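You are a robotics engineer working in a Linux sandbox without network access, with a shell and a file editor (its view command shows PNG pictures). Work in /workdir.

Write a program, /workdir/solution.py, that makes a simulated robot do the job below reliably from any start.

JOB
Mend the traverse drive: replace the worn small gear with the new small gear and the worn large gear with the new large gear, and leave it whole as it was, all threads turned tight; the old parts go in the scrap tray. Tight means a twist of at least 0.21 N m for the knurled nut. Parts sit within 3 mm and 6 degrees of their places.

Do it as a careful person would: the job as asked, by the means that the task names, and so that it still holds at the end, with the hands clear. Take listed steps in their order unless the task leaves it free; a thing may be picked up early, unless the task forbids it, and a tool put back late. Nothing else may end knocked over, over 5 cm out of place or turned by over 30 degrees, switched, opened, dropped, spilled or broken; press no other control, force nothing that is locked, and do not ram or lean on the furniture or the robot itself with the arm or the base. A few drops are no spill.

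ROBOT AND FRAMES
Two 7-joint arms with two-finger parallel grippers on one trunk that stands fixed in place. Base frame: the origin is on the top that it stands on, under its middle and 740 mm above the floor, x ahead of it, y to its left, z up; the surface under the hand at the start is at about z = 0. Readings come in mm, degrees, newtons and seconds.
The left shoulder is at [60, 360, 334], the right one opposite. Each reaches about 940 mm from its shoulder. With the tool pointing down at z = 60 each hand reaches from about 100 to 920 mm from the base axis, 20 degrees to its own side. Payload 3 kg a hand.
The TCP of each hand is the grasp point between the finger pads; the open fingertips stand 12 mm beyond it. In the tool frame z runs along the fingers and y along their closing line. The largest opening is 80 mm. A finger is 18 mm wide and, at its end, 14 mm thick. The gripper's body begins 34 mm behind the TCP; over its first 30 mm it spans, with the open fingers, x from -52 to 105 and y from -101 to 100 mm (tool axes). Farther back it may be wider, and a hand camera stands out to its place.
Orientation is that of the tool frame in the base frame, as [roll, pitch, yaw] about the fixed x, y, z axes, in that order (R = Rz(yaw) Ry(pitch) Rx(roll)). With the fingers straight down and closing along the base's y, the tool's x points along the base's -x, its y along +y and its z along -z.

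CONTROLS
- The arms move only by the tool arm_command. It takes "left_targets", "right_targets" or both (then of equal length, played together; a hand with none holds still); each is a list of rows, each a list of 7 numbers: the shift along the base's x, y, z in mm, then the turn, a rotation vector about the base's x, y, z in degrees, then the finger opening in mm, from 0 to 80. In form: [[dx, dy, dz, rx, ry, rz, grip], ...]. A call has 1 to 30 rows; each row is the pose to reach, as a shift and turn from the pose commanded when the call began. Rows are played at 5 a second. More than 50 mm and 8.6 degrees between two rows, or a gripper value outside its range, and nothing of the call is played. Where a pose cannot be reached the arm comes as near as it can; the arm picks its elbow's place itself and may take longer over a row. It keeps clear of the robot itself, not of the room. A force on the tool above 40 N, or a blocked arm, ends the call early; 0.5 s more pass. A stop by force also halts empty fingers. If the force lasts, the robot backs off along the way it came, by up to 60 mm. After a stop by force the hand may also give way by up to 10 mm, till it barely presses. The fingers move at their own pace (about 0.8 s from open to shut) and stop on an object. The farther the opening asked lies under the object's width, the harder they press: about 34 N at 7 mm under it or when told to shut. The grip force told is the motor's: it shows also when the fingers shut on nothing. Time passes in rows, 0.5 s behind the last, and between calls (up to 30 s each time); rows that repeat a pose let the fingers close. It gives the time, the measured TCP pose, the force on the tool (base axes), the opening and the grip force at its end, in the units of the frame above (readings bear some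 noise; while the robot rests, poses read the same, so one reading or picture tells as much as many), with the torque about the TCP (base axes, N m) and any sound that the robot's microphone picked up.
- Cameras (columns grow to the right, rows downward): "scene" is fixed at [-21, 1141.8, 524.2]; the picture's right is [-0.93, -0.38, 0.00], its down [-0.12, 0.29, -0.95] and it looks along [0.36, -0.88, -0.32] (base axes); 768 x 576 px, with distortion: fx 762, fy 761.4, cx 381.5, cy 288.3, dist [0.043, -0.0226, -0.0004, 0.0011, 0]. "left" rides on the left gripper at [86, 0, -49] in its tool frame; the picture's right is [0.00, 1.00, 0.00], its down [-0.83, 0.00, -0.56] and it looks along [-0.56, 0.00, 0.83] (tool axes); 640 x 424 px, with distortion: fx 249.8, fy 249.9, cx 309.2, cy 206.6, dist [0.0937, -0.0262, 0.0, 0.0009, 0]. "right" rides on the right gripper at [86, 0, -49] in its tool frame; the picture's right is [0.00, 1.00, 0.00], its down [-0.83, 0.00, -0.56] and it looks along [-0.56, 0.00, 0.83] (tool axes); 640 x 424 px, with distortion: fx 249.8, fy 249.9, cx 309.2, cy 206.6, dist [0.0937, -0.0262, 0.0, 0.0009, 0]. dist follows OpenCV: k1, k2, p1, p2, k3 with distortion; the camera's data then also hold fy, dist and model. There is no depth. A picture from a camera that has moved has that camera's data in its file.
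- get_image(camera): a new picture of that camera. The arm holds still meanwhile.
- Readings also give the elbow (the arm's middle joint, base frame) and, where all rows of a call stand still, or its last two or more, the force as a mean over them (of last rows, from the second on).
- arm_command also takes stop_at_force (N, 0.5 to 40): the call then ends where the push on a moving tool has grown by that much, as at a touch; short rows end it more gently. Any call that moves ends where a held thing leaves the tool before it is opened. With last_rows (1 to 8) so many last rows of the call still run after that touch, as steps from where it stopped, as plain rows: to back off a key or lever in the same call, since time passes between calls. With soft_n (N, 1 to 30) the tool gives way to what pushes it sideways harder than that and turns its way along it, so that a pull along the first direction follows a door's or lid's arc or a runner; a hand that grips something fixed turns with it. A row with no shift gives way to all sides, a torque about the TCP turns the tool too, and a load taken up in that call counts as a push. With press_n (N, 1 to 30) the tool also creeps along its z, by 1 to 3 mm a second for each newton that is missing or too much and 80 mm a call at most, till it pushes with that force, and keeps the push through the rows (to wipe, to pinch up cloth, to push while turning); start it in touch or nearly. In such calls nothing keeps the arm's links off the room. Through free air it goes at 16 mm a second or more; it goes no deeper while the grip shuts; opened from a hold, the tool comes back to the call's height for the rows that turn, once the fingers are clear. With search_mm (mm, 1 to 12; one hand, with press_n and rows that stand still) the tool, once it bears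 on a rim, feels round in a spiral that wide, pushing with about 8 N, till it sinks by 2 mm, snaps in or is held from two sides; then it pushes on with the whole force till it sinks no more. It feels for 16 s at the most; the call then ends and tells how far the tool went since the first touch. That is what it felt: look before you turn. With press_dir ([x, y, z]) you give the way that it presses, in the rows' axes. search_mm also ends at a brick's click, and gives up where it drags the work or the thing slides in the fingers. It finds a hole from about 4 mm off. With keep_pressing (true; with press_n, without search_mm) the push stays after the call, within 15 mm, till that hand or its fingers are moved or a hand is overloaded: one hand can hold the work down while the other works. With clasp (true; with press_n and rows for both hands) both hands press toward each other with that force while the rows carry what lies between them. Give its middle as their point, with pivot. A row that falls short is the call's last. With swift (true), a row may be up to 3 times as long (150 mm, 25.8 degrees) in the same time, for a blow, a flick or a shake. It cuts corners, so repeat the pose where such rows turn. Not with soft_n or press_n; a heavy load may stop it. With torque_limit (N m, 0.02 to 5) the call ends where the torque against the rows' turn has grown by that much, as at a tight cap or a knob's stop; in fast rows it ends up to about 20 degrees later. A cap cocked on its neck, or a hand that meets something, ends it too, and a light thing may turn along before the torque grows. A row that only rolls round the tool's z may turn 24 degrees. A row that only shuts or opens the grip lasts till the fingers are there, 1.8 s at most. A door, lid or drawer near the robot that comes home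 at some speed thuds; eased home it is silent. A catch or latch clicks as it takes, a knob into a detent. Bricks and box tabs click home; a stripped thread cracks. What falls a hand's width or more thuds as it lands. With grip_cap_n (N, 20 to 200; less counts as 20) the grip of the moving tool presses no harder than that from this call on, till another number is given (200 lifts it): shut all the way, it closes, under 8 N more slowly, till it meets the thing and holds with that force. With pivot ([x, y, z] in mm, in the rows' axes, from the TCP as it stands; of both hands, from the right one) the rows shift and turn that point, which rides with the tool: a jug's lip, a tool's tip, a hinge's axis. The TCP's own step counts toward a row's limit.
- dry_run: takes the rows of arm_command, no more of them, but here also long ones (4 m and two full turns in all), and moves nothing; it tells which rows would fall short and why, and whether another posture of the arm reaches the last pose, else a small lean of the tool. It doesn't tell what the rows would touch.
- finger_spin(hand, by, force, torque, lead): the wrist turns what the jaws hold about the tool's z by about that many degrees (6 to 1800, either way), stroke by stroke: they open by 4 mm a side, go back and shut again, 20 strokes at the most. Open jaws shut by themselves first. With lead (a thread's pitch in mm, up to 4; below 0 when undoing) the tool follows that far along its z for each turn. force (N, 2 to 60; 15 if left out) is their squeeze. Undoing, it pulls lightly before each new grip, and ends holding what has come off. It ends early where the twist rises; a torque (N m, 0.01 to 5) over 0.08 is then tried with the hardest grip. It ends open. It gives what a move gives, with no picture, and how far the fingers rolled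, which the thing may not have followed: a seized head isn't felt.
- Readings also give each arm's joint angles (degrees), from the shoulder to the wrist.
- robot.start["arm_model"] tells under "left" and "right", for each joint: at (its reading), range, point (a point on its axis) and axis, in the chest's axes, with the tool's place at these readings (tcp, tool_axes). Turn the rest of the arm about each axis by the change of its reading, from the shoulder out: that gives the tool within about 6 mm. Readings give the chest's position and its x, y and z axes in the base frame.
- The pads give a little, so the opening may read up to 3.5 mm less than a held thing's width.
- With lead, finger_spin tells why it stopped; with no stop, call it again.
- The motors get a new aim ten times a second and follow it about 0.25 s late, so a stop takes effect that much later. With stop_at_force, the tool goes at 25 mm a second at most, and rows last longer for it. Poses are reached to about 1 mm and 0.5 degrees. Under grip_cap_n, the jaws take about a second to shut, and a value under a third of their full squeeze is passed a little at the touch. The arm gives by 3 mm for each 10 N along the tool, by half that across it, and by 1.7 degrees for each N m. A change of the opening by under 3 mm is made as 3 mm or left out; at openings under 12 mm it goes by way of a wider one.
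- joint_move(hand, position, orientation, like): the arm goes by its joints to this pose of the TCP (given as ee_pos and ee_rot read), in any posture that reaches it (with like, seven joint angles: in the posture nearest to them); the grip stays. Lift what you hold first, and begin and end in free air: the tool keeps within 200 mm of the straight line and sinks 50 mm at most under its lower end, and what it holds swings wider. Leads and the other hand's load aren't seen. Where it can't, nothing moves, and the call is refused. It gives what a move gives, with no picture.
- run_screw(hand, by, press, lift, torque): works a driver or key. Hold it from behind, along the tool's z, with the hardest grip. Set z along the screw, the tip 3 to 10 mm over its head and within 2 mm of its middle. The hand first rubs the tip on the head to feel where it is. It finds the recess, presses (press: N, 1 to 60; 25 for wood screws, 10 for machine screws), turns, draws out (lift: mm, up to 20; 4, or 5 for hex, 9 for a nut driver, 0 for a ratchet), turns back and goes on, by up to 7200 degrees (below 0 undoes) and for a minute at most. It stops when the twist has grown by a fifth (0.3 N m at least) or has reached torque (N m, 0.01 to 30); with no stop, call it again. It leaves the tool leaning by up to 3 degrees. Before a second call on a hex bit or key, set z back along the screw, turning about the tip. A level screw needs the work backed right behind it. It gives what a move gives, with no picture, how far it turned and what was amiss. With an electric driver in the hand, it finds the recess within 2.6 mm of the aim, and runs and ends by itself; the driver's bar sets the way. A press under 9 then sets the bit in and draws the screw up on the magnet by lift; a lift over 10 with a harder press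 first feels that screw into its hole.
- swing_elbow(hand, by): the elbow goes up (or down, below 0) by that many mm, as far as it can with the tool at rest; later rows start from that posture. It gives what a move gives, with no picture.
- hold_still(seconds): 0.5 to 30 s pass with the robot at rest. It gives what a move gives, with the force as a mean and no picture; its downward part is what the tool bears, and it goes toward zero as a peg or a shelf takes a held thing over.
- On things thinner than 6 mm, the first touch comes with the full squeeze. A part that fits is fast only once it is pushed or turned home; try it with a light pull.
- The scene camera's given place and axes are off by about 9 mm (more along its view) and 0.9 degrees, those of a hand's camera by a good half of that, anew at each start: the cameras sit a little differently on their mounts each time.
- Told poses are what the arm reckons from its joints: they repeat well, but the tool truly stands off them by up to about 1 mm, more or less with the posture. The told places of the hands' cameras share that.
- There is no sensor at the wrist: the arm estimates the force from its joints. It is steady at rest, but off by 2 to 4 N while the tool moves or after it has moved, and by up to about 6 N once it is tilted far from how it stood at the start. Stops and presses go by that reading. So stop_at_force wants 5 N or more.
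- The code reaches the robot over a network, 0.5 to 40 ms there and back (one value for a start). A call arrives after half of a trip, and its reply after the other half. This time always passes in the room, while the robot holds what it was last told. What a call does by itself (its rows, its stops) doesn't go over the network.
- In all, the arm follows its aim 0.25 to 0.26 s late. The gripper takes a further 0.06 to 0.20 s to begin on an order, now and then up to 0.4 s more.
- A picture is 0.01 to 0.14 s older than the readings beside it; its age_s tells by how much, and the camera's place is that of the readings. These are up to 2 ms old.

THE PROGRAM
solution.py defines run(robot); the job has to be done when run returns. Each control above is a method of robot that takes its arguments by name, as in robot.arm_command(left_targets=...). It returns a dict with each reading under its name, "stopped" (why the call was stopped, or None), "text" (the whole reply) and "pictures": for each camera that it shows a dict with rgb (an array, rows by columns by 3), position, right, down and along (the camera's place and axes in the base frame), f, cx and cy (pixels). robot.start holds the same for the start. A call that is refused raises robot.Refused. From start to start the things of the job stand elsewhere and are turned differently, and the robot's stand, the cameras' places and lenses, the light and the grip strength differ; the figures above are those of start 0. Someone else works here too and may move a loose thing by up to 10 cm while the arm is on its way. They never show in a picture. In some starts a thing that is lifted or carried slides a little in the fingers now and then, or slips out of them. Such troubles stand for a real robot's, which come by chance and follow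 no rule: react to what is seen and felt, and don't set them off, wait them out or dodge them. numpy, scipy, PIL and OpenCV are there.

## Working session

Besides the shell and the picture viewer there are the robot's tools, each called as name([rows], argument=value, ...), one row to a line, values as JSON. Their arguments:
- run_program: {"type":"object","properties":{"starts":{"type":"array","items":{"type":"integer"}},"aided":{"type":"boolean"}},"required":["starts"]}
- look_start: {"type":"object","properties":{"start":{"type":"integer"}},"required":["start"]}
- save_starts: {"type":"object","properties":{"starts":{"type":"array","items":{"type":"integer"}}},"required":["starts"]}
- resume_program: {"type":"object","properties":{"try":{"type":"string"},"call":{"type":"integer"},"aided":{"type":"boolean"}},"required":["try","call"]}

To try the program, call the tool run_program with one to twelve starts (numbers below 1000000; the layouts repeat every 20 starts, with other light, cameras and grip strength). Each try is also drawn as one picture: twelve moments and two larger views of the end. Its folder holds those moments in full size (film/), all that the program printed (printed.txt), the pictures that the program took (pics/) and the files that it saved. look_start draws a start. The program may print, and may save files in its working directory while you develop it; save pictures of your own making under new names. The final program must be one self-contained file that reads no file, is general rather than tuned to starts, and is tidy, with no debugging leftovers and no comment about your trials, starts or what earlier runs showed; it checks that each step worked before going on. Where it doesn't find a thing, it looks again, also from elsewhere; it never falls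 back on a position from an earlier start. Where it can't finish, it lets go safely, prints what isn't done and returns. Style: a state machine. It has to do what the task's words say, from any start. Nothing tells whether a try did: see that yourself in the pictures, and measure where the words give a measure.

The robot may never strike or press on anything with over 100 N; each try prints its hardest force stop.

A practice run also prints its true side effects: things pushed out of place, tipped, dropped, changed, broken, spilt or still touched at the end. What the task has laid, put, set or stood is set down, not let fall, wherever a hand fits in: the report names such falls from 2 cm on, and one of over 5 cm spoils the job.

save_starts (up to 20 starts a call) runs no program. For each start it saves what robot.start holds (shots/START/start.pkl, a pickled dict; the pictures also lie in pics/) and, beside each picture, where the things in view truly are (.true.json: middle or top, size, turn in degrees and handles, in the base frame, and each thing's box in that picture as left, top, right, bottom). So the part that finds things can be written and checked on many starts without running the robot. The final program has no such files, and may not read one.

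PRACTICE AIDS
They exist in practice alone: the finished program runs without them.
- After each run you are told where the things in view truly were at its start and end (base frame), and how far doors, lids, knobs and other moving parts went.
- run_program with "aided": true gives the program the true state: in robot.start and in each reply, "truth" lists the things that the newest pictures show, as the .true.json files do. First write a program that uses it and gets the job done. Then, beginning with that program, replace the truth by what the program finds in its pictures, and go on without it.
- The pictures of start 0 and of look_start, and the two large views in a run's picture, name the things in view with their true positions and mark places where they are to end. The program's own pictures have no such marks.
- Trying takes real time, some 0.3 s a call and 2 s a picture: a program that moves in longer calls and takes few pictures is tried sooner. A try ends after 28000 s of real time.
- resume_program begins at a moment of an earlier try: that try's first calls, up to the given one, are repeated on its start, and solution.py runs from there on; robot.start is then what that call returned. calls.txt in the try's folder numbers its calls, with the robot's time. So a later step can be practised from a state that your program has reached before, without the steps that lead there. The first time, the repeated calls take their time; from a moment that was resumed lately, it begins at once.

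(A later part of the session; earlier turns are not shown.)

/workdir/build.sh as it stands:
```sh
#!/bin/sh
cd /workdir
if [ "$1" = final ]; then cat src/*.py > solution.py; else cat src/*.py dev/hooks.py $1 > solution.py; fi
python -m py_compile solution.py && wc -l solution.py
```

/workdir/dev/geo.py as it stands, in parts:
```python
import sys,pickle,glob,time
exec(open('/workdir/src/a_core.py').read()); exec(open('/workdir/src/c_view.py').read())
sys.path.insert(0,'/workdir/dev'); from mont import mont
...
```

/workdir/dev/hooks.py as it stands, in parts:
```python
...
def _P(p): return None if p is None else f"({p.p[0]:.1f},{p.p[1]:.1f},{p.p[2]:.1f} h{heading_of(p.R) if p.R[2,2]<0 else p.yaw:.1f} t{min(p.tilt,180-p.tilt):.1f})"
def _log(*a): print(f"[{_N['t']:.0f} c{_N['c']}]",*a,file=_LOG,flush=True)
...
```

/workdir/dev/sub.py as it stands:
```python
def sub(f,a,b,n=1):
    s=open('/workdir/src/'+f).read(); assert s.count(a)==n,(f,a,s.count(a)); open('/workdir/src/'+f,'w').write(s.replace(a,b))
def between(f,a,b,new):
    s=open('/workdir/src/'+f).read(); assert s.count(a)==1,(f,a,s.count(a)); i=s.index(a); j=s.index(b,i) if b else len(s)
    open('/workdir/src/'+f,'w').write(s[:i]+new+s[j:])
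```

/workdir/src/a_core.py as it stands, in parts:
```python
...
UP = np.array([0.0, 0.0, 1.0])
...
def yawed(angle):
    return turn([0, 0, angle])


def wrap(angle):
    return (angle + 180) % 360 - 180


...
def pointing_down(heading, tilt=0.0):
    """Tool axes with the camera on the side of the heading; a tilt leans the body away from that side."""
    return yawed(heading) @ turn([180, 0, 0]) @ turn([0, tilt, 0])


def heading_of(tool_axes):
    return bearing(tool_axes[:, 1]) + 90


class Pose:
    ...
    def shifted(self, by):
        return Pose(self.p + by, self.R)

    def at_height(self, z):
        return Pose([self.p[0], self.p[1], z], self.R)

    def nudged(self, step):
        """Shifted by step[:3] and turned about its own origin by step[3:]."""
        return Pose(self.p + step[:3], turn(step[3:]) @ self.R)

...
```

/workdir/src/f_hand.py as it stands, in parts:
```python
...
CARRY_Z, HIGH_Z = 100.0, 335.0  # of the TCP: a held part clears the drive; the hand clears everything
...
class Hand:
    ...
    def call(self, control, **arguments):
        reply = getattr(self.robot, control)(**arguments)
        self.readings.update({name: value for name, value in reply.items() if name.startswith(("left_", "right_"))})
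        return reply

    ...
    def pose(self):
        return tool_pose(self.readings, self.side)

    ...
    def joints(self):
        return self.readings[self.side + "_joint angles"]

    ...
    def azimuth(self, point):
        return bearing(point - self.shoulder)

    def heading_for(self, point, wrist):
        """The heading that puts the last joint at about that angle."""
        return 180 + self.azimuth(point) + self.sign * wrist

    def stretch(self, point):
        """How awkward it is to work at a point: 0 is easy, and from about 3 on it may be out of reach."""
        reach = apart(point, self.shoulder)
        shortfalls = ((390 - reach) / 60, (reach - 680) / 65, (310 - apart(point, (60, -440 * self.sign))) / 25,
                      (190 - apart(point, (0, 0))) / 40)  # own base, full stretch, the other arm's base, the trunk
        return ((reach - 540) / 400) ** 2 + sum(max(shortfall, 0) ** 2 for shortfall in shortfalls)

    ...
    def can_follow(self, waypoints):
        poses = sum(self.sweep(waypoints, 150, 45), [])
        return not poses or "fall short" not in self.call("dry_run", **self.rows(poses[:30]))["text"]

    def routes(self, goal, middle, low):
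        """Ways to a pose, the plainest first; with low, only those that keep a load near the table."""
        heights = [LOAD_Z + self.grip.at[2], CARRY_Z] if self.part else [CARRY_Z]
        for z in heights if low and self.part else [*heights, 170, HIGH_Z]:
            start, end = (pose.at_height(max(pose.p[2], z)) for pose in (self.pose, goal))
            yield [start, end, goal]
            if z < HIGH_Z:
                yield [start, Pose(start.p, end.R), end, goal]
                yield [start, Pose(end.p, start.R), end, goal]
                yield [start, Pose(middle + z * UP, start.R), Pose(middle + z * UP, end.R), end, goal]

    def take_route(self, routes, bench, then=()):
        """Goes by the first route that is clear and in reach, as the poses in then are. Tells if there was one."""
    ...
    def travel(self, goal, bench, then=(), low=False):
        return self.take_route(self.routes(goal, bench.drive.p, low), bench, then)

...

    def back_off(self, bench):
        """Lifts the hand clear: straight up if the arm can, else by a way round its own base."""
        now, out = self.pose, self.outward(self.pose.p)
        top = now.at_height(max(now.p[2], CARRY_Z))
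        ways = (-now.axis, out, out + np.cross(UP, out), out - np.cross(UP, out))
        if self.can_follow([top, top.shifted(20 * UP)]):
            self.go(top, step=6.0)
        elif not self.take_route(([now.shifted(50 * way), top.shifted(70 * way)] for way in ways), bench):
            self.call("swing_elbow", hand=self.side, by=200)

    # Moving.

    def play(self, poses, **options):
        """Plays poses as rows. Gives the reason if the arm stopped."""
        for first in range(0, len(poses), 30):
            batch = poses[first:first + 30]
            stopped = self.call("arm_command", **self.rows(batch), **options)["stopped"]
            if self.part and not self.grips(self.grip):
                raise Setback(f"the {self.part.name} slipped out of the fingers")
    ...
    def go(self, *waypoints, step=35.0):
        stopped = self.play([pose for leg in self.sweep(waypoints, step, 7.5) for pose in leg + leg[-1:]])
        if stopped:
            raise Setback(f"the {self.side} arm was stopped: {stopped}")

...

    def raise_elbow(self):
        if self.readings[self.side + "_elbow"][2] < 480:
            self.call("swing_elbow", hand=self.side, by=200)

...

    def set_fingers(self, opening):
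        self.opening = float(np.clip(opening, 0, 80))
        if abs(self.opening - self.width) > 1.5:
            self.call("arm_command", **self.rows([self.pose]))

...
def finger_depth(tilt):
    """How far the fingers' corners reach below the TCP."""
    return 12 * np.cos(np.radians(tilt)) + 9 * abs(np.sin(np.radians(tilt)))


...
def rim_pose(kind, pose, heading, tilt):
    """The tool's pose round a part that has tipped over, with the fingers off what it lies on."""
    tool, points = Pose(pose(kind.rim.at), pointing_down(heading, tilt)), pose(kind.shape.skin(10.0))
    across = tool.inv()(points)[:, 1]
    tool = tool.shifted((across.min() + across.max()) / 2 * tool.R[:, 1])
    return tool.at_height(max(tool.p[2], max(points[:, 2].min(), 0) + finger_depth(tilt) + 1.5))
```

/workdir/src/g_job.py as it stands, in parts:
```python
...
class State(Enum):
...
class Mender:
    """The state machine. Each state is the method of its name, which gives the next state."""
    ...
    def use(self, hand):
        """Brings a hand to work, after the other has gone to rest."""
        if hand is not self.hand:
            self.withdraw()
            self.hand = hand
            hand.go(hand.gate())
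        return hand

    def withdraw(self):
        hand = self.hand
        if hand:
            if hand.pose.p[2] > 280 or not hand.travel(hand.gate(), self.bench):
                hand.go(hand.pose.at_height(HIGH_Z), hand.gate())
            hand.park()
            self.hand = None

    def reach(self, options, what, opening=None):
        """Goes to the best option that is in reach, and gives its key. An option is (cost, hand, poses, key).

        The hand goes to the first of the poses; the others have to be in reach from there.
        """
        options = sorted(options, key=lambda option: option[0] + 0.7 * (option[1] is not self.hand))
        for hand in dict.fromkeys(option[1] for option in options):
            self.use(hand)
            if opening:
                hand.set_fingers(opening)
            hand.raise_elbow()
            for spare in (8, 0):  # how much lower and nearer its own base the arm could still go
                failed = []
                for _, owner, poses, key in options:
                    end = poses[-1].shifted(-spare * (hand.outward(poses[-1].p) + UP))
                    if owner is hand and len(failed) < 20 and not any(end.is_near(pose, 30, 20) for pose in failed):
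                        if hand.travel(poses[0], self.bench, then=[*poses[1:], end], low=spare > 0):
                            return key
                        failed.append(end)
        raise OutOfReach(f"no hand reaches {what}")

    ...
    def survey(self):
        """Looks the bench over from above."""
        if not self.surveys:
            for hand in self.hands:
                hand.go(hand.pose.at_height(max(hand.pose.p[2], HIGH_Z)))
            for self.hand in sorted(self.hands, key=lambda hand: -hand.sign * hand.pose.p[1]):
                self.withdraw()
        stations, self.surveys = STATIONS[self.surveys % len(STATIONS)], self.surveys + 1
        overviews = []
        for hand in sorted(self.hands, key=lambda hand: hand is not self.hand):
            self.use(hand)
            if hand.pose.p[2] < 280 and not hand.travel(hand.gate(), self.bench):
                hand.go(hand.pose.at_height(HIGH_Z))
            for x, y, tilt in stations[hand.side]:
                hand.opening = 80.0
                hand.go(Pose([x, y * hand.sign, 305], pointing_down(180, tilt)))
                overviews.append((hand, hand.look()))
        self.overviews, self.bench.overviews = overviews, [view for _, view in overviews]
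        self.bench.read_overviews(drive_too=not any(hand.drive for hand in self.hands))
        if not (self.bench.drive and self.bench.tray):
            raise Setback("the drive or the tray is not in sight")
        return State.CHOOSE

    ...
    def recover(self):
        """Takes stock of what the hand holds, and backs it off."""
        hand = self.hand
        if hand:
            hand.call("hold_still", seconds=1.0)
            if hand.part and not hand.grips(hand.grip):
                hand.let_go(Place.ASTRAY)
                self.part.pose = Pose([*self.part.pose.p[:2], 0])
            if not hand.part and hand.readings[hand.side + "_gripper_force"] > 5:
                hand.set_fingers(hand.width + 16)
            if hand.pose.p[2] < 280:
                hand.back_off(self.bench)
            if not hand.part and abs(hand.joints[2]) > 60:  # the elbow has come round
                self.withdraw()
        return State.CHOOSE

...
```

View /workdir/runs/027_start143/film.png

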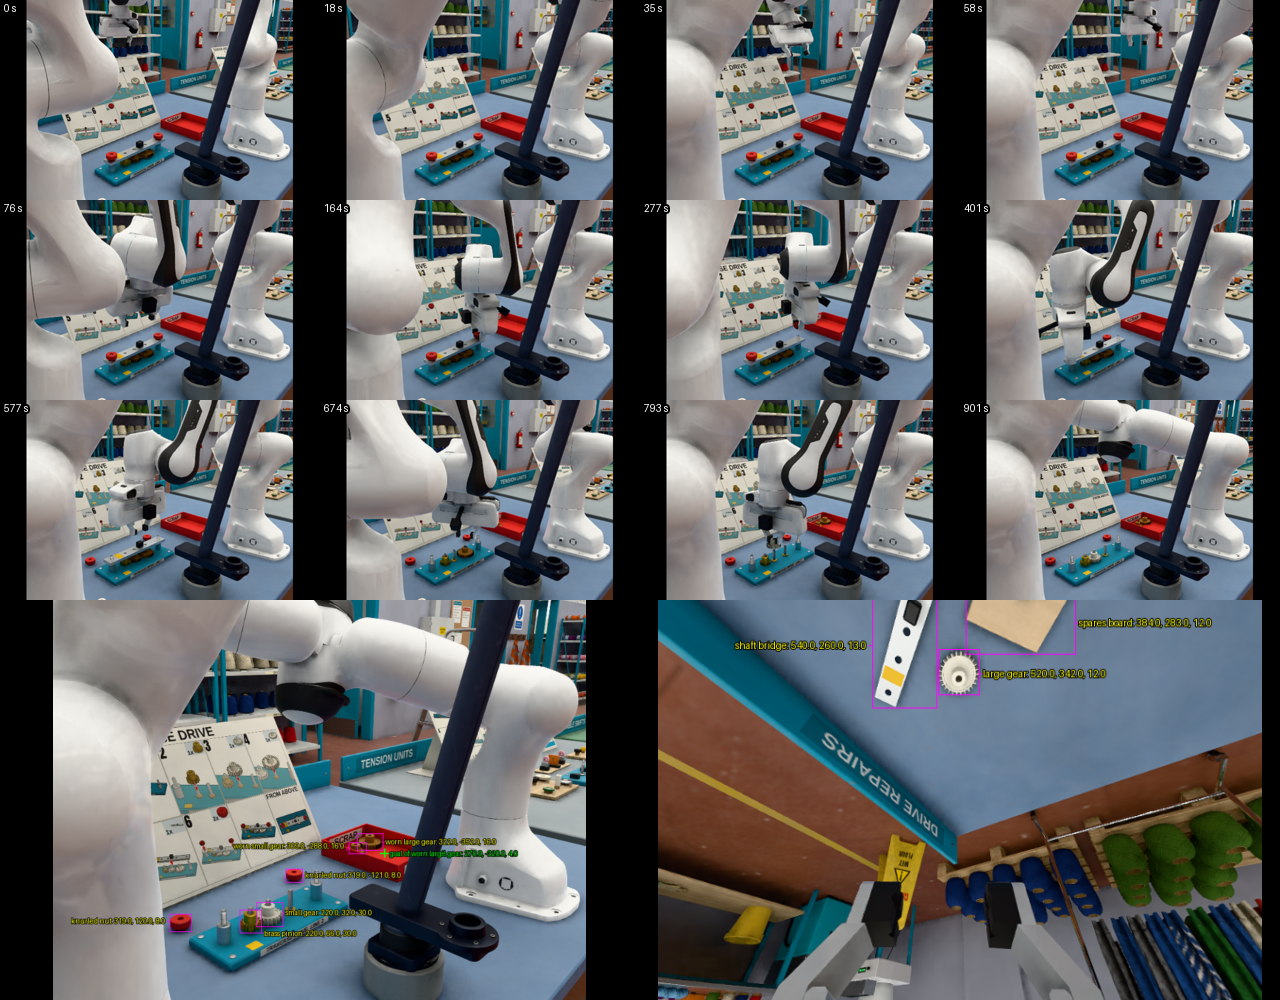

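```bash
cd /workdir && L=runs/027_start143/log.txt; awk '/c343\]/,/c398\]/' $L | grep "dry short" | cut -c1-200 | sed 's/^\[[0-9]* //' | awk '{$1=""; print}' | cut -c1-170 | uniq -c | head -50; echo; awk '/c277\]/,/c334\]/' $L | grep "dry short" | awk '{$1="";$2=""; print}' | cut -c1-170 | uniq -c | head -40; grep -n "bench" $L | tail -2 | cut -c1-300; grep "STATE\| part " $L | cut -c1-100 | head -60
```

```text
      1  dry short right hand would fall short: row 1 (row 1: the arm would meet the other arm; short by 22.0 mm and 0.0 degrees; another posture of the arm reaches the last pose
      1  dry short right hand would fall short: row 1, 2, 3, 4, 5 (row 1: the arm would meet the other arm; short by 22.0 mm and 0.0 degrees; another posture of the arm reaches t
      1  dry short right hand would fall short: row 1, 4, 5, 6 (row 1: the arm would meet the other arm; short by 22.0 mm and 0.0 degrees; another posture of the arm reaches the 
      2  dry short right hand would fall short: row 1 (row 1: the arm would meet the other arm; short by 22.0 mm and 0.0 degrees; another posture of the arm reaches the last pose
      1  dry short right hand would fall short: row 1, 2, 3 (row 1: the arm would meet the other arm; short by 22.0 mm and 0.0 degrees; another posture of the arm reaches the las
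      1  dry short right hand would fall short: row 1, 5, 6 (row 1: the arm would meet the other arm; short by 22.0 mm and 0.0 degrees; another posture of the arm reaches the las
      2  dry short right hand would fall short: row 1 (row 1: the arm would meet the other arm; short by 22.0 mm and 0.0 degrees; another posture of the arm reaches the last pose
      1  dry short right hand would fall short: row 1, 2, 3, 4, 5 (row 1: the arm would meet the other arm; short by 22.0 mm and 0.0 degrees; another posture of the arm reaches t
      1  dry short right hand would fall short: row 1, 4, 5 (row 1: the arm would meet the other arm; short by 22.0 mm and 0.0 degrees; another posture of the arm reaches the las
      1  dry short right hand would fall short: row 1 (row 1: the arm would meet the other arm; short by 22.0 mm and 0.0 degrees; another posture of the arm reaches the last pose
      1  dry short right hand would fall short: row 1, 4 (row 1: the arm would meet the other arm; short by 22.0 mm and 0.0 degrees; another posture of the arm reaches the last p
      1  dry short right hand would fall short: row 1, 2, 5 (row 1: the arm would meet the other arm; short by 22.0 mm and 0.0 degrees; another posture of the arm reaches the las
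      1  dry short right hand would fall short: row 1, 4, 5 (row 1: the arm would meet the other arm; short by 22.0 mm and 0.0 degrees; another posture of the arm reaches the las
      1  dry short right hand would fall short: row 1, 6 (row 1: the arm would meet the other arm; short by 22.0 mm and 0.0 degrees; another posture of the arm reaches the last p
      1  dry short right hand would fall short: row 1, 4 (row 1: the arm would meet the other arm; short by 22.0 mm and 0.0 degrees; another posture of the arm reaches the last p
      1  dry short right hand would fall short: row 1, 2, 5 (row 1: the arm would meet the other arm; short by 22.0 mm and 0.0 degrees; another posture of the arm reaches the las
      1  dry short right hand would fall short: row 1, 4, 5 (row 1: the arm would meet the other arm; short by 22.0 mm and 0.0 degrees; another posture of the arm reaches the las
      1  dry short right hand would fall short: row 1, 6 (row 1: the arm would meet the other arm; short by 22.0 mm and 0.0 degrees; another posture of the arm reaches the last p
      1  dry short right hand would fall short: row 1 (row 1: the arm would meet the other arm; short by 22.0 mm and 0.0 degrees; another posture of the arm reaches the last pose
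      1  dry short right hand would fall short: row 1, 2, 3, 4, 5 (row 1: the arm would meet the other arm; short by 22.0 mm and 0.0 degrees; another posture of the arm reaches t
      2  dry short right hand would fall short: row 1 (row 1: the arm would meet the other arm; short by 22.0 mm and 0.0 degrees; another posture of the arm reaches the last pose
      1  dry short right hand would fall short: row 1, 7 (row 1: the arm would meet the other arm; short by 22.0 mm and 0.0 degrees; another posture of the arm reaches the last p
      1  dry short right hand would fall short: row 1, 2, 3, 4, 5, 6 (row 1: the arm would meet the other arm; short by 22.0 mm and 0.0 degrees; another posture of the arm reache
      1  dry short right hand would fall short: row 1, 4, 8, 9, 10, 11, 12 (row 1: the arm would meet the other arm; short by 22.0 mm and 0.0 degrees; another posture of the arm 
      2  dry short right hand would fall short: row 1 (row 1: the arm would meet the other arm; short by 22.0 mm and 0.0 degrees; another posture of the arm reaches the last pose
      1  dry short right hand would fall short: row 1, 2, 3 (row 1: the arm would meet the other arm; short by 22.0 mm and 0.0 degrees; another posture of the arm reaches the las
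      1  dry short right hand would fall short: row 1, 4 (row 1: the arm would meet the other arm; short by 22.0 mm and 0.0 degrees; another posture of the arm reaches the last p
      1  dry short right hand would fall short: row 1 (row 1: the arm would meet the other arm; short by 22.0 mm and 0.0 degrees; another posture of the arm reaches the last pose
      1  dry short right hand would fall short: row 1, 4 (row 1: the arm would meet the other arm; short by 22.0 mm and 0.0 degrees; another posture of the arm reaches the last p
      1  dry short right hand would fall short: row 1, 2, 3, 6 (row 1: the arm would meet the other arm; short by 22.0 mm and 0.0 degrees; another posture of the arm reaches the 
      1  dry short right hand would fall short: row 1, 4, 5, 6 (row 1: the arm would meet the other arm; short by 22.0 mm and 0.0 degrees; another posture of the arm reaches the 
      1  dry short right hand would fall short: row 1, 7 (row 1: the arm would meet the other arm; short by 22.0 mm and 0.0 degrees; another posture of the arm reaches the last p
      1  dry short right hand would fall short: row 1 (row 1: the arm would meet the other arm; short by 22.0 mm and 0.0 degrees; another posture of the arm reaches the last pose
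      1  dry short right hand would fall short: row 1, 2 (row 1: the arm would meet the other arm; short by 22.0 mm and 0.0 degrees; another posture of the arm reaches the last p
      1  dry short right hand would fall short: row 1, 4 (row 1: the arm would meet the other arm; short by 22.0 mm and 0.0 degrees; another posture of the arm reaches the last p
      1  dry short right hand would fall short: row 1 (row 1: the arm would meet the other arm; short by 22.0 mm and 0.0 degrees; another posture of the arm reaches the last pose
      1  dry short right hand would fall short: row 2 (row 2: joint 3 at its end (1 is at the shoulder); short by 34.0 mm and 0.0 degrees; another posture of the arm reaches the 

      1   dry short right hand would fall short: row 2, 3 (row 2: the arm would meet the other arm; short by 18.0 mm and 23.0 degrees; another posture of the arm reaches the last
      1   dry short right hand would fall short: row 2, 3, 4 (row 2: the arm would meet the other arm; short by 0.0 mm and 4.0 degrees; another posture of the arm reaches the las
      1   dry short right hand would fall short: row 1, 2, 3, 4 (row 1: the arm would meet the other arm; short by 12.0 mm and 0.0 degrees; another posture of the arm reaches the
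      1   dry short right hand would fall short: row 6, 7 (row 6: the arm would meet the other arm; short by 39.0 mm and 0.0 degrees; another posture of the arm reaches the last 
      1   dry short right hand would fall short: row 3, 4, 5, 6 (row 3: the arm would meet the other arm; short by 16.0 mm and 22.0 degrees; another posture of the arm reaches th
      1   dry short right hand would fall short: row 1, 2, 3, 4, 5, 6 (row 1: the arm would meet the other arm; short by 2.0 mm and 5.0 degrees; another posture of the arm reache
      1   dry short right hand would fall short: row 4, 5 (row 4: the arm would meet the other arm; short by 36.0 mm and 0.0 degrees; another posture of the arm reaches the last 
      1   dry short right hand would fall short: row 1, 2, 3, 4, 5, 6, 7 (row 1: the arm would meet the other arm; short by 12.0 mm and 0.0 degrees; another posture of the arm re
      1   dry short right hand would fall short: row 7, 8 (row 7: the arm would meet the other arm; short by 30.0 mm and 0.0 degrees; another posture of the arm reaches the last 
      1   dry short right hand would fall short: row 3, 4, 5, 6, 7 (row 3: the arm would meet the other arm; short by 7.0 mm and 28.0 degrees; another posture of the arm reaches 
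      1   dry short right hand would fall short: row 1, 2, 3, 4 (row 1: the arm would meet the other arm; short by 4.0 mm and 8.0 degrees; another posture of the arm reaches the 
      1   dry short right hand would fall short: row 3, 4 (row 3: the arm would meet the other arm; short by 36.0 mm and 0.0 degrees; another posture of the arm reaches the last 
      1   dry short right hand would fall short: row 1, 2, 3, 4, 5, 6 (row 1: the arm would meet the other arm; short by 12.0 mm and 0.0 degrees; another posture of the arm reach
      1   dry short right hand would fall short: row 6, 7 (row 6: the arm would meet the other arm; short by 40.0 mm and 0.0 degrees; another posture of the arm reaches the last 
      1   dry short right hand would fall short: row 3, 4, 5, 6 (row 3: the arm would meet the other arm; short by 16.0 mm and 38.0 degrees; another posture of the arm reaches th
      1   dry short right hand would fall short: row 1, 2, 3 (row 1: the arm would meet the other arm; short by 3.0 mm and 6.0 degrees; another posture of the arm reaches the las
      1   dry short right hand would fall short: row 2, 3, 4 (row 2: the arm would meet the other arm; short by 0.0 mm and 23.0 degrees; another posture of the arm reaches the la
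      1   dry short right hand would fall short: row 1, 2, 3, 4 (row 1: the arm would meet the other arm; short by 12.0 mm and 0.0 degrees; another posture of the arm reaches the
      1   dry short right hand would fall short: row 6, 7 (row 6: the arm would meet the other arm; short by 39.0 mm and 0.0 degrees; another posture of the arm reaches the last 
      1   dry short right hand would fall short: row 3, 4, 5, 6 (row 3: the arm would meet the other arm; short by 14.0 mm and 33.0 degrees; another posture of the arm reaches th
      1   dry short right hand would fall short: row 1, 2 (row 1: the arm would meet the other arm; short by 18.0 mm and 9.0 degrees; another posture of the arm reaches the last 
      1   dry short right hand would fall short: row 2, 3 (row 2: the arm would meet the other arm; short by 36.0 mm and 0.0 degrees; another posture of the arm reaches the last 
      1   dry short right hand would fall short: row 1, 2, 3 (row 1: the arm would meet the other arm; short by 12.0 mm and 0.0 degrees; another posture of the arm reaches the la
      1   dry short right hand would fall short: row 5, 6 (row 5: the arm would meet the other arm; short by 30.0 mm and 0.0 degrees; another posture of the arm reaches the last 
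      1   dry short right hand would fall short: row 2, 3, 4, 5 (row 2: the arm would meet the other arm; short by 16.0 mm and 9.0 degrees; another posture of the arm reaches the
      1   dry short right hand would fall short: row 2, 3, 4, 5, 6, 7 (row 2: the arm would meet the other arm; short by 9.0 mm and 39.0 degrees; another posture of the arm reach
      1   dry short right hand would fall short: row 2, 3, 4, 5, 6 (row 2: the arm would meet the other arm; short by 0.0 mm and 8.0 degrees; another posture of the arm reaches t
      1   dry short right hand would fall short: row 1, 2, 3, 4, 5, 6, 7, 8 (row 1: the arm would meet the other arm; short by 12.0 mm and 0.0 degrees; another posture of the arm
      1   dry short right hand would fall short: row 8, 9 (row 8: the arm would meet the other arm; short by 30.0 mm and 0.0 degrees; another posture of the arm reaches the last 
      1   dry short right hand would fall short: row 3, 4, 5, 6, 7, 8 (row 3: the arm would meet the other arm; short by 4.0 mm and 17.0 degrees; another posture of the arm reach
      1   dry short right hand would fall short: row 2, 3, 4 (row 2: the arm would meet the other arm; short by 3.0 mm and 10.0 degrees; another posture of the arm reaches the la
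      1   dry short right hand would fall short: row 4, 5 (row 4: the arm would meet the other arm; short by 35.0 mm and 0.0 degrees; another posture of the arm reaches the last 
      1   dry short right hand would fall short: row 1, 2, 3, 4, 5 (row 1: the arm would meet the other arm; short by 12.0 mm and 0.0 degrees; another posture of the arm reaches 
      1   dry short right hand would fall short: row 7, 8 (row 7: the arm would meet the other arm; short by 50.0 mm and 0.0 degrees; another posture of the arm reaches the last 
      1   dry short right hand would fall short: row 3, 4, 5, 6, 7 (row 3: the arm would meet the other arm; short by 7.0 mm and 25.0 degrees; another posture of the arm reaches 
      1   dry short right hand would fall short: row 1, 2, 3, 4, 5 (row 1: the arm would meet the other arm; short by 3.0 mm and 5.0 degrees; another posture of the arm reaches t
      1   dry short right hand would fall short: row 3, 4, 5, 6 (row 3: the arm would meet the other arm; short by 24.0 mm and 0.0 degrees; another posture of the arm reaches the
      1   dry short right hand would fall short: row 1, 2, 3, 4, 5, 6 (row 1: the arm would meet the other arm; short by 12.0 mm and 0.0 degrees; another posture of the arm reach
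      1   dry short right hand would fall short: row 6, 7 (row 6: the arm would meet the other arm; short by 40.0 mm and 0.0 degrees; another posture of the arm reaches the last 
      1   dry short right hand would fall short: row 3, 4, 5, 6 (row 3: the arm would meet the other arm; short by 7.0 mm and 14.0 degrees; another posture of the arm reaches the
37:[52 c35]   bench (220.4,20.2,0.0 h-0.1 t0.0) (272.6,-327.0,0.0 h-0.2 t0.0) (385.9,281.5,0.0 h36.7 t0.0) (395.4,-84.7,0.0 h2.3 t0.0) None None [([0.0, 0.0, 0.0], None), ([4.9, -4.2, -2.8], '(220.4,20.2,0.0 h-0.1 t0.0)')]
73:[76 c52]   bench (219.8,20.5,0.0 h0.2 t0.0) (270.9,-319.1,0.0 h-0.3 t0.0) (383.1,283.8,0.0 h36.7 t0.0) (394.2,-85.5,0.0 h3.0 t0.0) (127.4,217.9,3.3 h0.0 t0.4) (256.2,258.1,5.8 h-0.0 t1.3) [([0.7, -3.0, 5.6], '(219.8,20.5,0.0 h0.2 t0.0)'), ([4.9, -4.2, -2.8], '(220.4,20.2,0.0 h-0.1 t0.0)')]
[0 c0] STATE SURVEY nut at the far end
[37 c23] STATE CALIBRATE nut at the far end
[52 c35] STATE CALIBRATE nut at the far end
[76 c52] STATE UNSCREW nut at the far end
[277 c79] STATE PUT_ASIDE nut at the far end
[302 c92]   part (319.6,-120.2,0.0 h0.0 t0.0)
[302 c92] STATE UNSCREW nut at the pinion's end
[551 c120] STATE PUT_ASIDE nut at the pinion's end
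[573 c133]   part (320.0,120.5,0.0 h0.0 t0.0)
[573 c133] STATE PULL_OFF bridge
[588 c144] STATE PUT_ASIDE bridge
[619 c164]   part (539.8,260.2,0.0 h-59.8 t0.0)
[619 c164] STATE PULL_OFF worn small gear
[649 c179] STATE SCRAP worn small gear
[669 c191]   part (309.8,-288.0,4.0 h-0.3 t0.0)
[669 c191] STATE PULL_OFF worn large gear
[686 c202] STATE SCRAP worn large gear
[704 c211]   part (322.7,-351.1,4.0 h0.3 t0.0)
[704 c211] STATE FIND new small gear
[711 c216]   part (125.2,218.1,-0.1 h-0.0 t0.7)
[711 c216] STATE PICK_UP new small gear
[742 c232] STATE PUT_ASIDE new small gear
[765 c245]   part (319.9,-40.2,0.0 h0.0 t0.0)
[765 c245] STATE FIND new small gear
[768 c249]   part (320.3,-40.2,0.4 h0.0 t0.5)
[768 c249] STATE PICK_UP new small gear
[788 c261] STATE SEAT new small gear
[806 c271] STATE CHECK_SEAT new small gear
[806 c272] STATE FIND new large gear
[811 c276]   part (256.3,259.3,0.7 h-0.0 t0.9)
[811 c276] STATE PICK_UP new large gear
[834 c343] STATE PUT_ASIDE new large gear
[862 c396]   part (519.4,341.1,0.0 h0.0 t0.0)
[862 c396] STATE FIND new large gear
[864 c398] STATE RECOVER new large gear
[867 c400] STATE RECOVER new large gear
[869 c402] STATE RECOVER new large gear
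[872 c404] STATE RECOVER new large gear
[875 c406] STATE RECOVER new large gear
[878 c408] STATE RECOVER new large gear
[880 c410] STATE RECOVER new large gear
[882 c412] STATE RECOVER new large gear
[885 c414] STATE RECOVER new large gear
[887 c416] STATE RECOVER new large gear
[890 c418] STATE RECOVER new large gear
[892 c420] STATE RECOVER new large gear
[894 c422] STATE RECOVER new large gear
[897 c424] STATE GIVE_UP new large gear
```

```bash
cd /workdir && cp -r src old/src_027 && cat > /tmp/e2.py <<'EOF'
exec(open('/workdir/dev/sub.py').read())
between('f_hand.py','    def back_off(self, bench):','    # Moving.','''    def easier_way(self):
        """The level way in which the arm gets less stretched or cramped."""
        wrist = self.pose.p - 150 * self.pose.axis
        return min((yawed(angle)[:, 0] for angle in range(0, 360, 15)), key=lambda way: self.stretch(wrist + 50 * way))

    def back_off(self, bench):
        """Lifts the hand clear: straight up if the arm can, else by way of an easier place."""
        now, top, easy = self.pose, self.pose.at_least(CARRY_Z), self.easier_way()
        ways = (-now.axis, easy, easy + np.cross(UP, easy), easy - np.cross(UP, easy))
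        if self.can_follow([top, top.shifted(20 * UP)]):
            self.go(top, step=6.0)
        elif not self.take_route(([now.shifted(50 * way), top.shifted(70 * way)] for way in ways), bench):
            self.call("swing_elbow", hand=self.side, by=200)

    def make_room(self, bench):
        """Gets the arm out of a posture from which few ways lead on."""
        if self.readings[self.side + "_elbow"][2] < 480:
            self.call("swing_elbow", hand=self.side, by=200)
        if not self.can_follow([self.pose.at_least(CARRY_Z)]):
            self.back_off(bench)

    def go_to_gate(self, bench):
        """Goes to the gate by a plain route, else up and over everything, else by the joints."""
        self.make_room(bench)
        now, gate, easy = self.pose, self.gate(), self.easier_way()
        over = [[now.at_least(CARRY_Z), now.at_least(HIGH_Z).shifted(by * easy), gate] for by in (0, 60, 120, 200)]
        if not (now.p[2] < 280 and self.travel(gate, bench) or self.take_route(over, bench)):
            if now.p[2] < HIGH_Z - 5:
                self.go(*over[0][:2])
            self.go_by_joints(gate)

''')
between('f_hand.py','    def raise_elbow(self):','    def set_fingers','''    def go_by_joints(self, goal):
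        """Goes to a pose high above the bench, and ends with the elbow up."""
        wrist = self.sign * wrap(heading_of(goal.R) - self.heading_for(goal.p, 0))
        self.call("joint_move", hand=self.side, position=goal.p.tolist(),
                  orientation=Rotation.from_matrix(goal.R).as_euler("xyz", degrees=True).tolist(),
                  like=[-self.sign * self.azimuth(goal.p), -30, 0, 147, 0, 62, wrist])

    def park(self):
        """Goes from the gate to rest, and there takes the elbow back up if it has come round."""
        rest = Pose([230, 700 * self.sign, HIGH_Z], pointing_down(180 + 20 * self.sign))
        self.go(rest)
        self.call("swing_elbow", hand=self.side, by=200)
        if abs(self.joints[2]) > 60:
            self.go_by_joints(rest)

''')
sub('f_hand.py','start, end = (pose.at_height(max(pose.p[2], z)) for pose in (self.pose, goal))','start, end = self.pose.at_least(z), goal.at_least(z)')
sub('f_hand.py','return tool.at_height(max(tool.p[2], max(points[:, 2].min(), 0) + finger_depth(tilt) + 1.5))','return tool.at_least(max(points[:, 2].min(), 0) + finger_depth(tilt) + 1.5)')
sub('a_core.py','''    def nudged(self, step):''','''    def at_least(self, z):
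        """Lifted to that height, if it is lower."""
        return self.at_height(max(self.p[2], z))

    def nudged(self, step):''')
between('g_job.py','    def withdraw(self):','    def reach(self','''    def withdraw(self):
        if self.hand:
            self.hand.go_to_gate(self.bench)
            self.hand.park()
            self.hand = None

''')
sub('g_job.py','            hand.raise_elbow()\n','            hand.make_room(self.bench)\n')
sub('g_job.py','hand.go(hand.pose.at_height(max(hand.pose.p[2], HIGH_Z)))','hand.go(hand.pose.at_least(HIGH_Z))')
sub('g_job.py','''            if hand.pose.p[2] < 280 and not hand.travel(hand.gate(), self.bench):
                hand.go(hand.pose.at_height(HIGH_Z))
''','''            if hand.pose.p[2] < 280:
                hand.go_to_gate(self.bench)
''')
EOF
python /tmp/e2.py && ./build.sh && grep -n "raise_elbow\|outward" src/*.py; grep -h "joint_" runs/02[4-7]*/log.txt | cut -c1-330 | head; grep -h "swing_" runs/027*/log.txt | cut -c1-200 | awk 'NR%12==0' | head
```

```text
1957 solution.py
src/a_core.py:153:    """A line on a thing at which a colour channel falls in the outward direction."""
src/a_core.py:156:    outward: np.ndarray
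src/a_core.py:162:        return replace(self, points=pose(self.points), along=self.along @ pose.R.T, outward=self.outward @ pose.R.T)
src/b_view.py:119:        stack = {k: np.vstack([getattr(e, k) for e in shape.edges]) for k in ("points", "along", "outward")}
src/b_view.py:125:        facing = np.sum(to_eye * stack["outward"], 1) > 0.03
src/b_view.py:128:        self.points, along, outward, self.owner = (a[keep] for a in (*stack.values(), owner))
src/b_view.py:132:        side = view.project(pose(self.points + 0.2 * outward)) - self.pixels
src/f_hand.py:138:    def outward(self, point):
src/g_job.py:113:                    end = poses[-1].shifted(-spare * (hand.outward(poses[-1].p) + UP))
[68 c40]    joint_ r 0 {'position': [230.0, -700.0, 335.0], 'orientation': [180.0, 0.0, 160.00000000000003], 'like': [-63.43494882292201, -30, 0, 147, 0, 62, -36]} (230.2,-699.9,334.6 h159.9 t0.1) F [0.3, -1.2, -1.5] w 80.1 q [-58, -30, -4, 147, -2, 62, -41]
[985 c409]    joint_ l 0 {'position': [230.0, 700.0, 335.0], 'orientation': [-180.0, 0.0, -160.00000000000003], 'like': [-63.43494882292201, -30, 0, 147, 0, 62, -36]} (230.5,699.9,335.1 h199.8 t0.3) F [-0.2, -0.1, 0.0] w 60.3 q [-58, -29, -4, 147, -2, 62, -41]
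[1029 c436]    joint_ r 0 {'position': [230.0, -700.0, 335.0], 'orientation': [180.0, 0.0, 160.00000000000003], 'like': [-63.43494882292201, -30, 0, 147, 0, 62, -36]} (229.7,-700.2,335.4 h159.9 t0.3) F [-2.1, 0.4, 1.2] w 35.1 q [-58, -29, -4, 147, -2, 62, -41]
[68 c40]    joint_ r 0 {'position': [230.0, -700.0, 335.0], 'orientation': [180.0, 0.0, 160.00000000000003], 'like': [-63.43494882292201, -30, 0, 147, 0, 62, -36]} (230.1,-700.1,335.1 h160.2 t0.1) F [0.0, 1.0, 0.4] w 79.9 q [-58, -30, -4, 147, -2, 62, -41]
[590 c149]    joint_ r 0 {'position': [230.0, -700.0, 335.0], 'orientation': [180.0, 0.0, 160.00000000000003], 'like': [-63.43494882292201, -30, 0, 147, 0, 62, -36]} (230.1,-700.0,334.8 h159.8 t0.2) F [-2.1, -0.1, 0.3] w 45.0 q [-59, -30, -4, 147, -2, 61, -41]
[880 c328]    joint_ r 0 {'position': [230.0, -700.0, 335.0], 'orientation': [180.0, 0.0, 160.00000000000003], 'like': [-63.43494882292201, -30, 0, 147, 0, 62, -36]} (230.0,-699.8,335.3 h159.9 t0.2) F [-0.3, 0.6, -0.5] w 59.8 q [-58, -29, -4, 147, -2, 62, -41]
[591 c164]    joint_ r 0 {'position': [230.0, -700.0, 335.0], 'orientation': [180.0, 0.0, 160.00000000000003], 'like': [-63.43494882292201, -30, 0, 147, 0, 62, -36]} (230.0,-700.2,335.0 h160.0 t0.1) F [-1.0, 0.0, 0.3] w 35.8 q [-59, -30, -3, 147, -2, 62, -41] head pan, tilt: [-2.6, 65.8]
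[932 c415]    joint_ r 0 {'position': [230.0, -700.0, 335.0], 'orientation': [180.0, 0.0, 160.00000000000003], 'like': [-63.43494882292201, -30, 0, 147, 0, 62, -36]} (230.1,-699.8,335.1 h159.9 t0.1) F [0.4, 0.3, 0.0] w 34.9 q [-59, -29, -4, 147, -2, 62, -41] head pan, tilt: [-2.6, 65.8]
[1045 c475]    joint_ l 0 {'position': [230.0, 700.0, 335.0], 'orientation': [-180.0, 0.0, -160.00000000000003], 'like': [-63.43494882292201, -30, 0, 147, 0, 62, -36]} (230.0,700.2,334.8 h199.7 t0.2) F [1.1, 0.2, 0.8] w 59.8 q [-59, -29, -4, 147, -2, 62, -41] head pan, tilt: [-2.6, 65.8]
[1095 c503]    joint_ r 0 {'position': [230.0, -700.0, 335.0], 'orientation': [180.0, 0.0, 160.00000000000003], 'like': [-63.43494882292201, -30, 0, 147, 0, 62, -36]} (230.4,-699.7,335.0 h160.1 t0.1) F [0.3, -0.5, -0.5] w 59.8 q [-58, -30, -4, 147, -2, 62, -41] head pan, tilt: [-2.6, 65.8]
[31 c18]    swing_ l 0 {'by': 200} (230.5,700.0,335.2 h200.2 t0.4) F [0.3, 1.4, 1.0] w 80.0 q [-46, -30, -15, 147, -8, 62, -36] left hand out of reach, approached as far as the arm can: row 1
[30 c17]    swing_ l 0 {'by': 200} (229.9,700.1,334.9 h200.0 t0.1) F [-0.7, -1.1, -0.6] w 80.1 q [-54, -30, -8, 147, -4, 62, -39] left hand out of reach, approached as far as the arm can: row 1
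[352 c118]    swing_ r 0 {'by': 200} (229.2,-699.1,335.3 h159.7 t0.3) F [0.3, 0.7, 0.2] w 59.8 q [-57, -30, -5, 148, -3, 61, -40] right hand out of reach, approached as far as the arm can: row 1
[684 c220]    swing_ l 0 {'by': 200} (358.2,-334.5,68.9 h120.0 t0.8) F [-0.6, 0.9, -1.0] w 60.2 q [63, 56, 5, 70, -5, 52, 9] left hand out of reach, approached as far as the arm can: row 1
[650 c192]    swing_ r 0 {'by': 200} (229.9,-700.0,335.0 h160.2 t0.1) F [0.0, -0.3, 0.3] w 35.2 q [-88, -32, 22, 147, 13, 63, -54] right hand out of reach, approached as far as the arm can: row 1
[1058 c347]    swing_ r 0 {'by': 200} (230.2,-699.2,335.0 h160.3 t0.1) F [-0.4, -1.8, 0.0] w 60.0 q [-82, -31, 17, 147, 10, 62, -52] right hand out of reach, approached as far as the arm can: row 1
[31 c18]    swing_ l 0 {'by': 200} (230.1,699.8,335.2 h199.9 t0.4) F [0.0, -1.0, 0.9] w 80.1 q [-58, -30, -4, 148, -2, 61, -41] left hand out of reach, approached as far as the arm can: row 1
[553 c142]    swing_ r 0 {'by': 200} (230.1,-699.8,334.5 h160.2 t0.2) F [0.8, -1.0, 0.8] w 45.2 q [-89, -32, 24, 147, 14, 63, -55] right hand out of reach, approached as far as the arm can: row 1 head
[682 c205]    swing_ r 0 {'by': 200} (231.2,-699.6,335.3 h159.8 t0.1) F [-0.1, 0.5, 2.9] w 35.6 q [-90, -33, 25, 147, 14, 63, -55] right hand out of reach, approached as far as the arm can: row 1
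[724 c234]    swing_ r 0 {'by': 200} (230.0,-700.0,334.1 h160.0 t0.2) F [0.0, 1.8, 0.2] w 35.8 q [-78, -30, 13, 147, 8, 62, -50] right hand out of reach, approached as far as the arm can: row 1
```

```bash
cd /workdir && cat > dev/x_stretch.py <<'EOF'

def _unscrew(self):
    b=self.bench
    for side,goal in ((1,Pose([520,341,70],pointing_down(240,13.5))),(1,Pose([256,259,55],pointing_down(270,15))),(0,Pose([450,-380,70],pointing_down(120,5)))):
        hand=self.use(self.hands[side]); hand.set_fingers(35)
        try:
            ok=hand.travel(Pose([330,100*(1 if side else -1),110],pointing_down(heading_of(goal.R))),b) and hand.travel(goal,b)
            _log('TEST at',ok,_P(hand.pose)); hand.make_room(b); _log('TEST room',_P(hand.pose)); self.withdraw(); _log('TEST withdrawn')
        except Setback as e: _log('TEST setback',e)
    hand=self.use(self.hands[1])
    for k in range(6):
        try: hand.go(Pose([440,200,335],pointing_down(240,13.5)),Pose([530,350,335],pointing_down(240,13.5))) if k==0 else hand.go(Pose([530,350,345],pointing_down(240,13.5)))
        except Setback as e: _log('TEST setback',e)
    _log('TEST stuck',_P(hand.pose),hand.joints)
    self.withdraw(); _log('TEST withdrawn')
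    hand=self.use(self.hands[1]); hand.go(Pose([440,200,335],pointing_down(240,13.5))); hand.go_by_joints(hand.gate()); _log('TEST joints',_P(hand.pose))
    return State.DONE
Mender.unscrew=_unscrew
EOF
./build.sh dev/x_stretch.py
```

```text
1975 solution.py
```

run_program(starts=[143], aided=true)

```text
start 143: the program ran to its end; ended at 193 s after 106 calls; force stops 0; side effects: none; picture: runs/028_start143/film.png
truly, at the start (base frame, mm): brass pinion middle [220.0, 66.0, 30.0], turned -90.0 degrees; small gear middle [125.0, 217.0, 12.0], turned -50.0 degrees; shaft bridge middle [220.0, 20.0, 57.0], turned -90.0 degrees; knurled nut middle [220.0, 114.0, 59.0], turned -90.0 degrees; knurled nut middle [220.0, -74.0, 59.0], turned -90.0 degrees; worn small gear middle [220.0, 32.0, 30.0], turned -90.0 degrees; worn large gear middle [220.0, -15.0, 30.0], turned -90.0 degrees; scrap tray top [270.0, -320.0, 4.0], turned -90.0 degrees; spares board middle [384.0, 283.0, 12.0], turned -53.0 degrees; leaflet middle [489.0, -79.0, 133.0], turned -87.0 degrees
truly, at the end (base frame, mm): brass pinion middle [220.0, 66.0, 30.0], turned -90.0 degrees; small gear middle [125.0, 217.0, 12.0], turned -50.0 degrees; large gear middle [256.0, 260.0, 12.0], turned 73.0 degrees; shaft bridge middle [220.0, 20.0, 57.0], turned -90.0 degrees; knurled nut middle [220.0, 114.0, 59.0], turned -90.0 degrees; knurled nut middle [220.0, -74.0, 59.0], turned -90.0 degrees; worn small gear middle [220.0, 32.0, 30.0], turned -90.0 degrees; worn large gear middle [220.0, -15.0, 30.0], turned -90.0 degrees; scrap tray top [270.0, -320.0, 4.0], turned -90.0 degrees; scrap tray middle [270.0, -320.0, 18.0], turned -90.0 degrees; leaflet middle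 [489.0, -79.0, 133.0], turned -87.0 degrees
```

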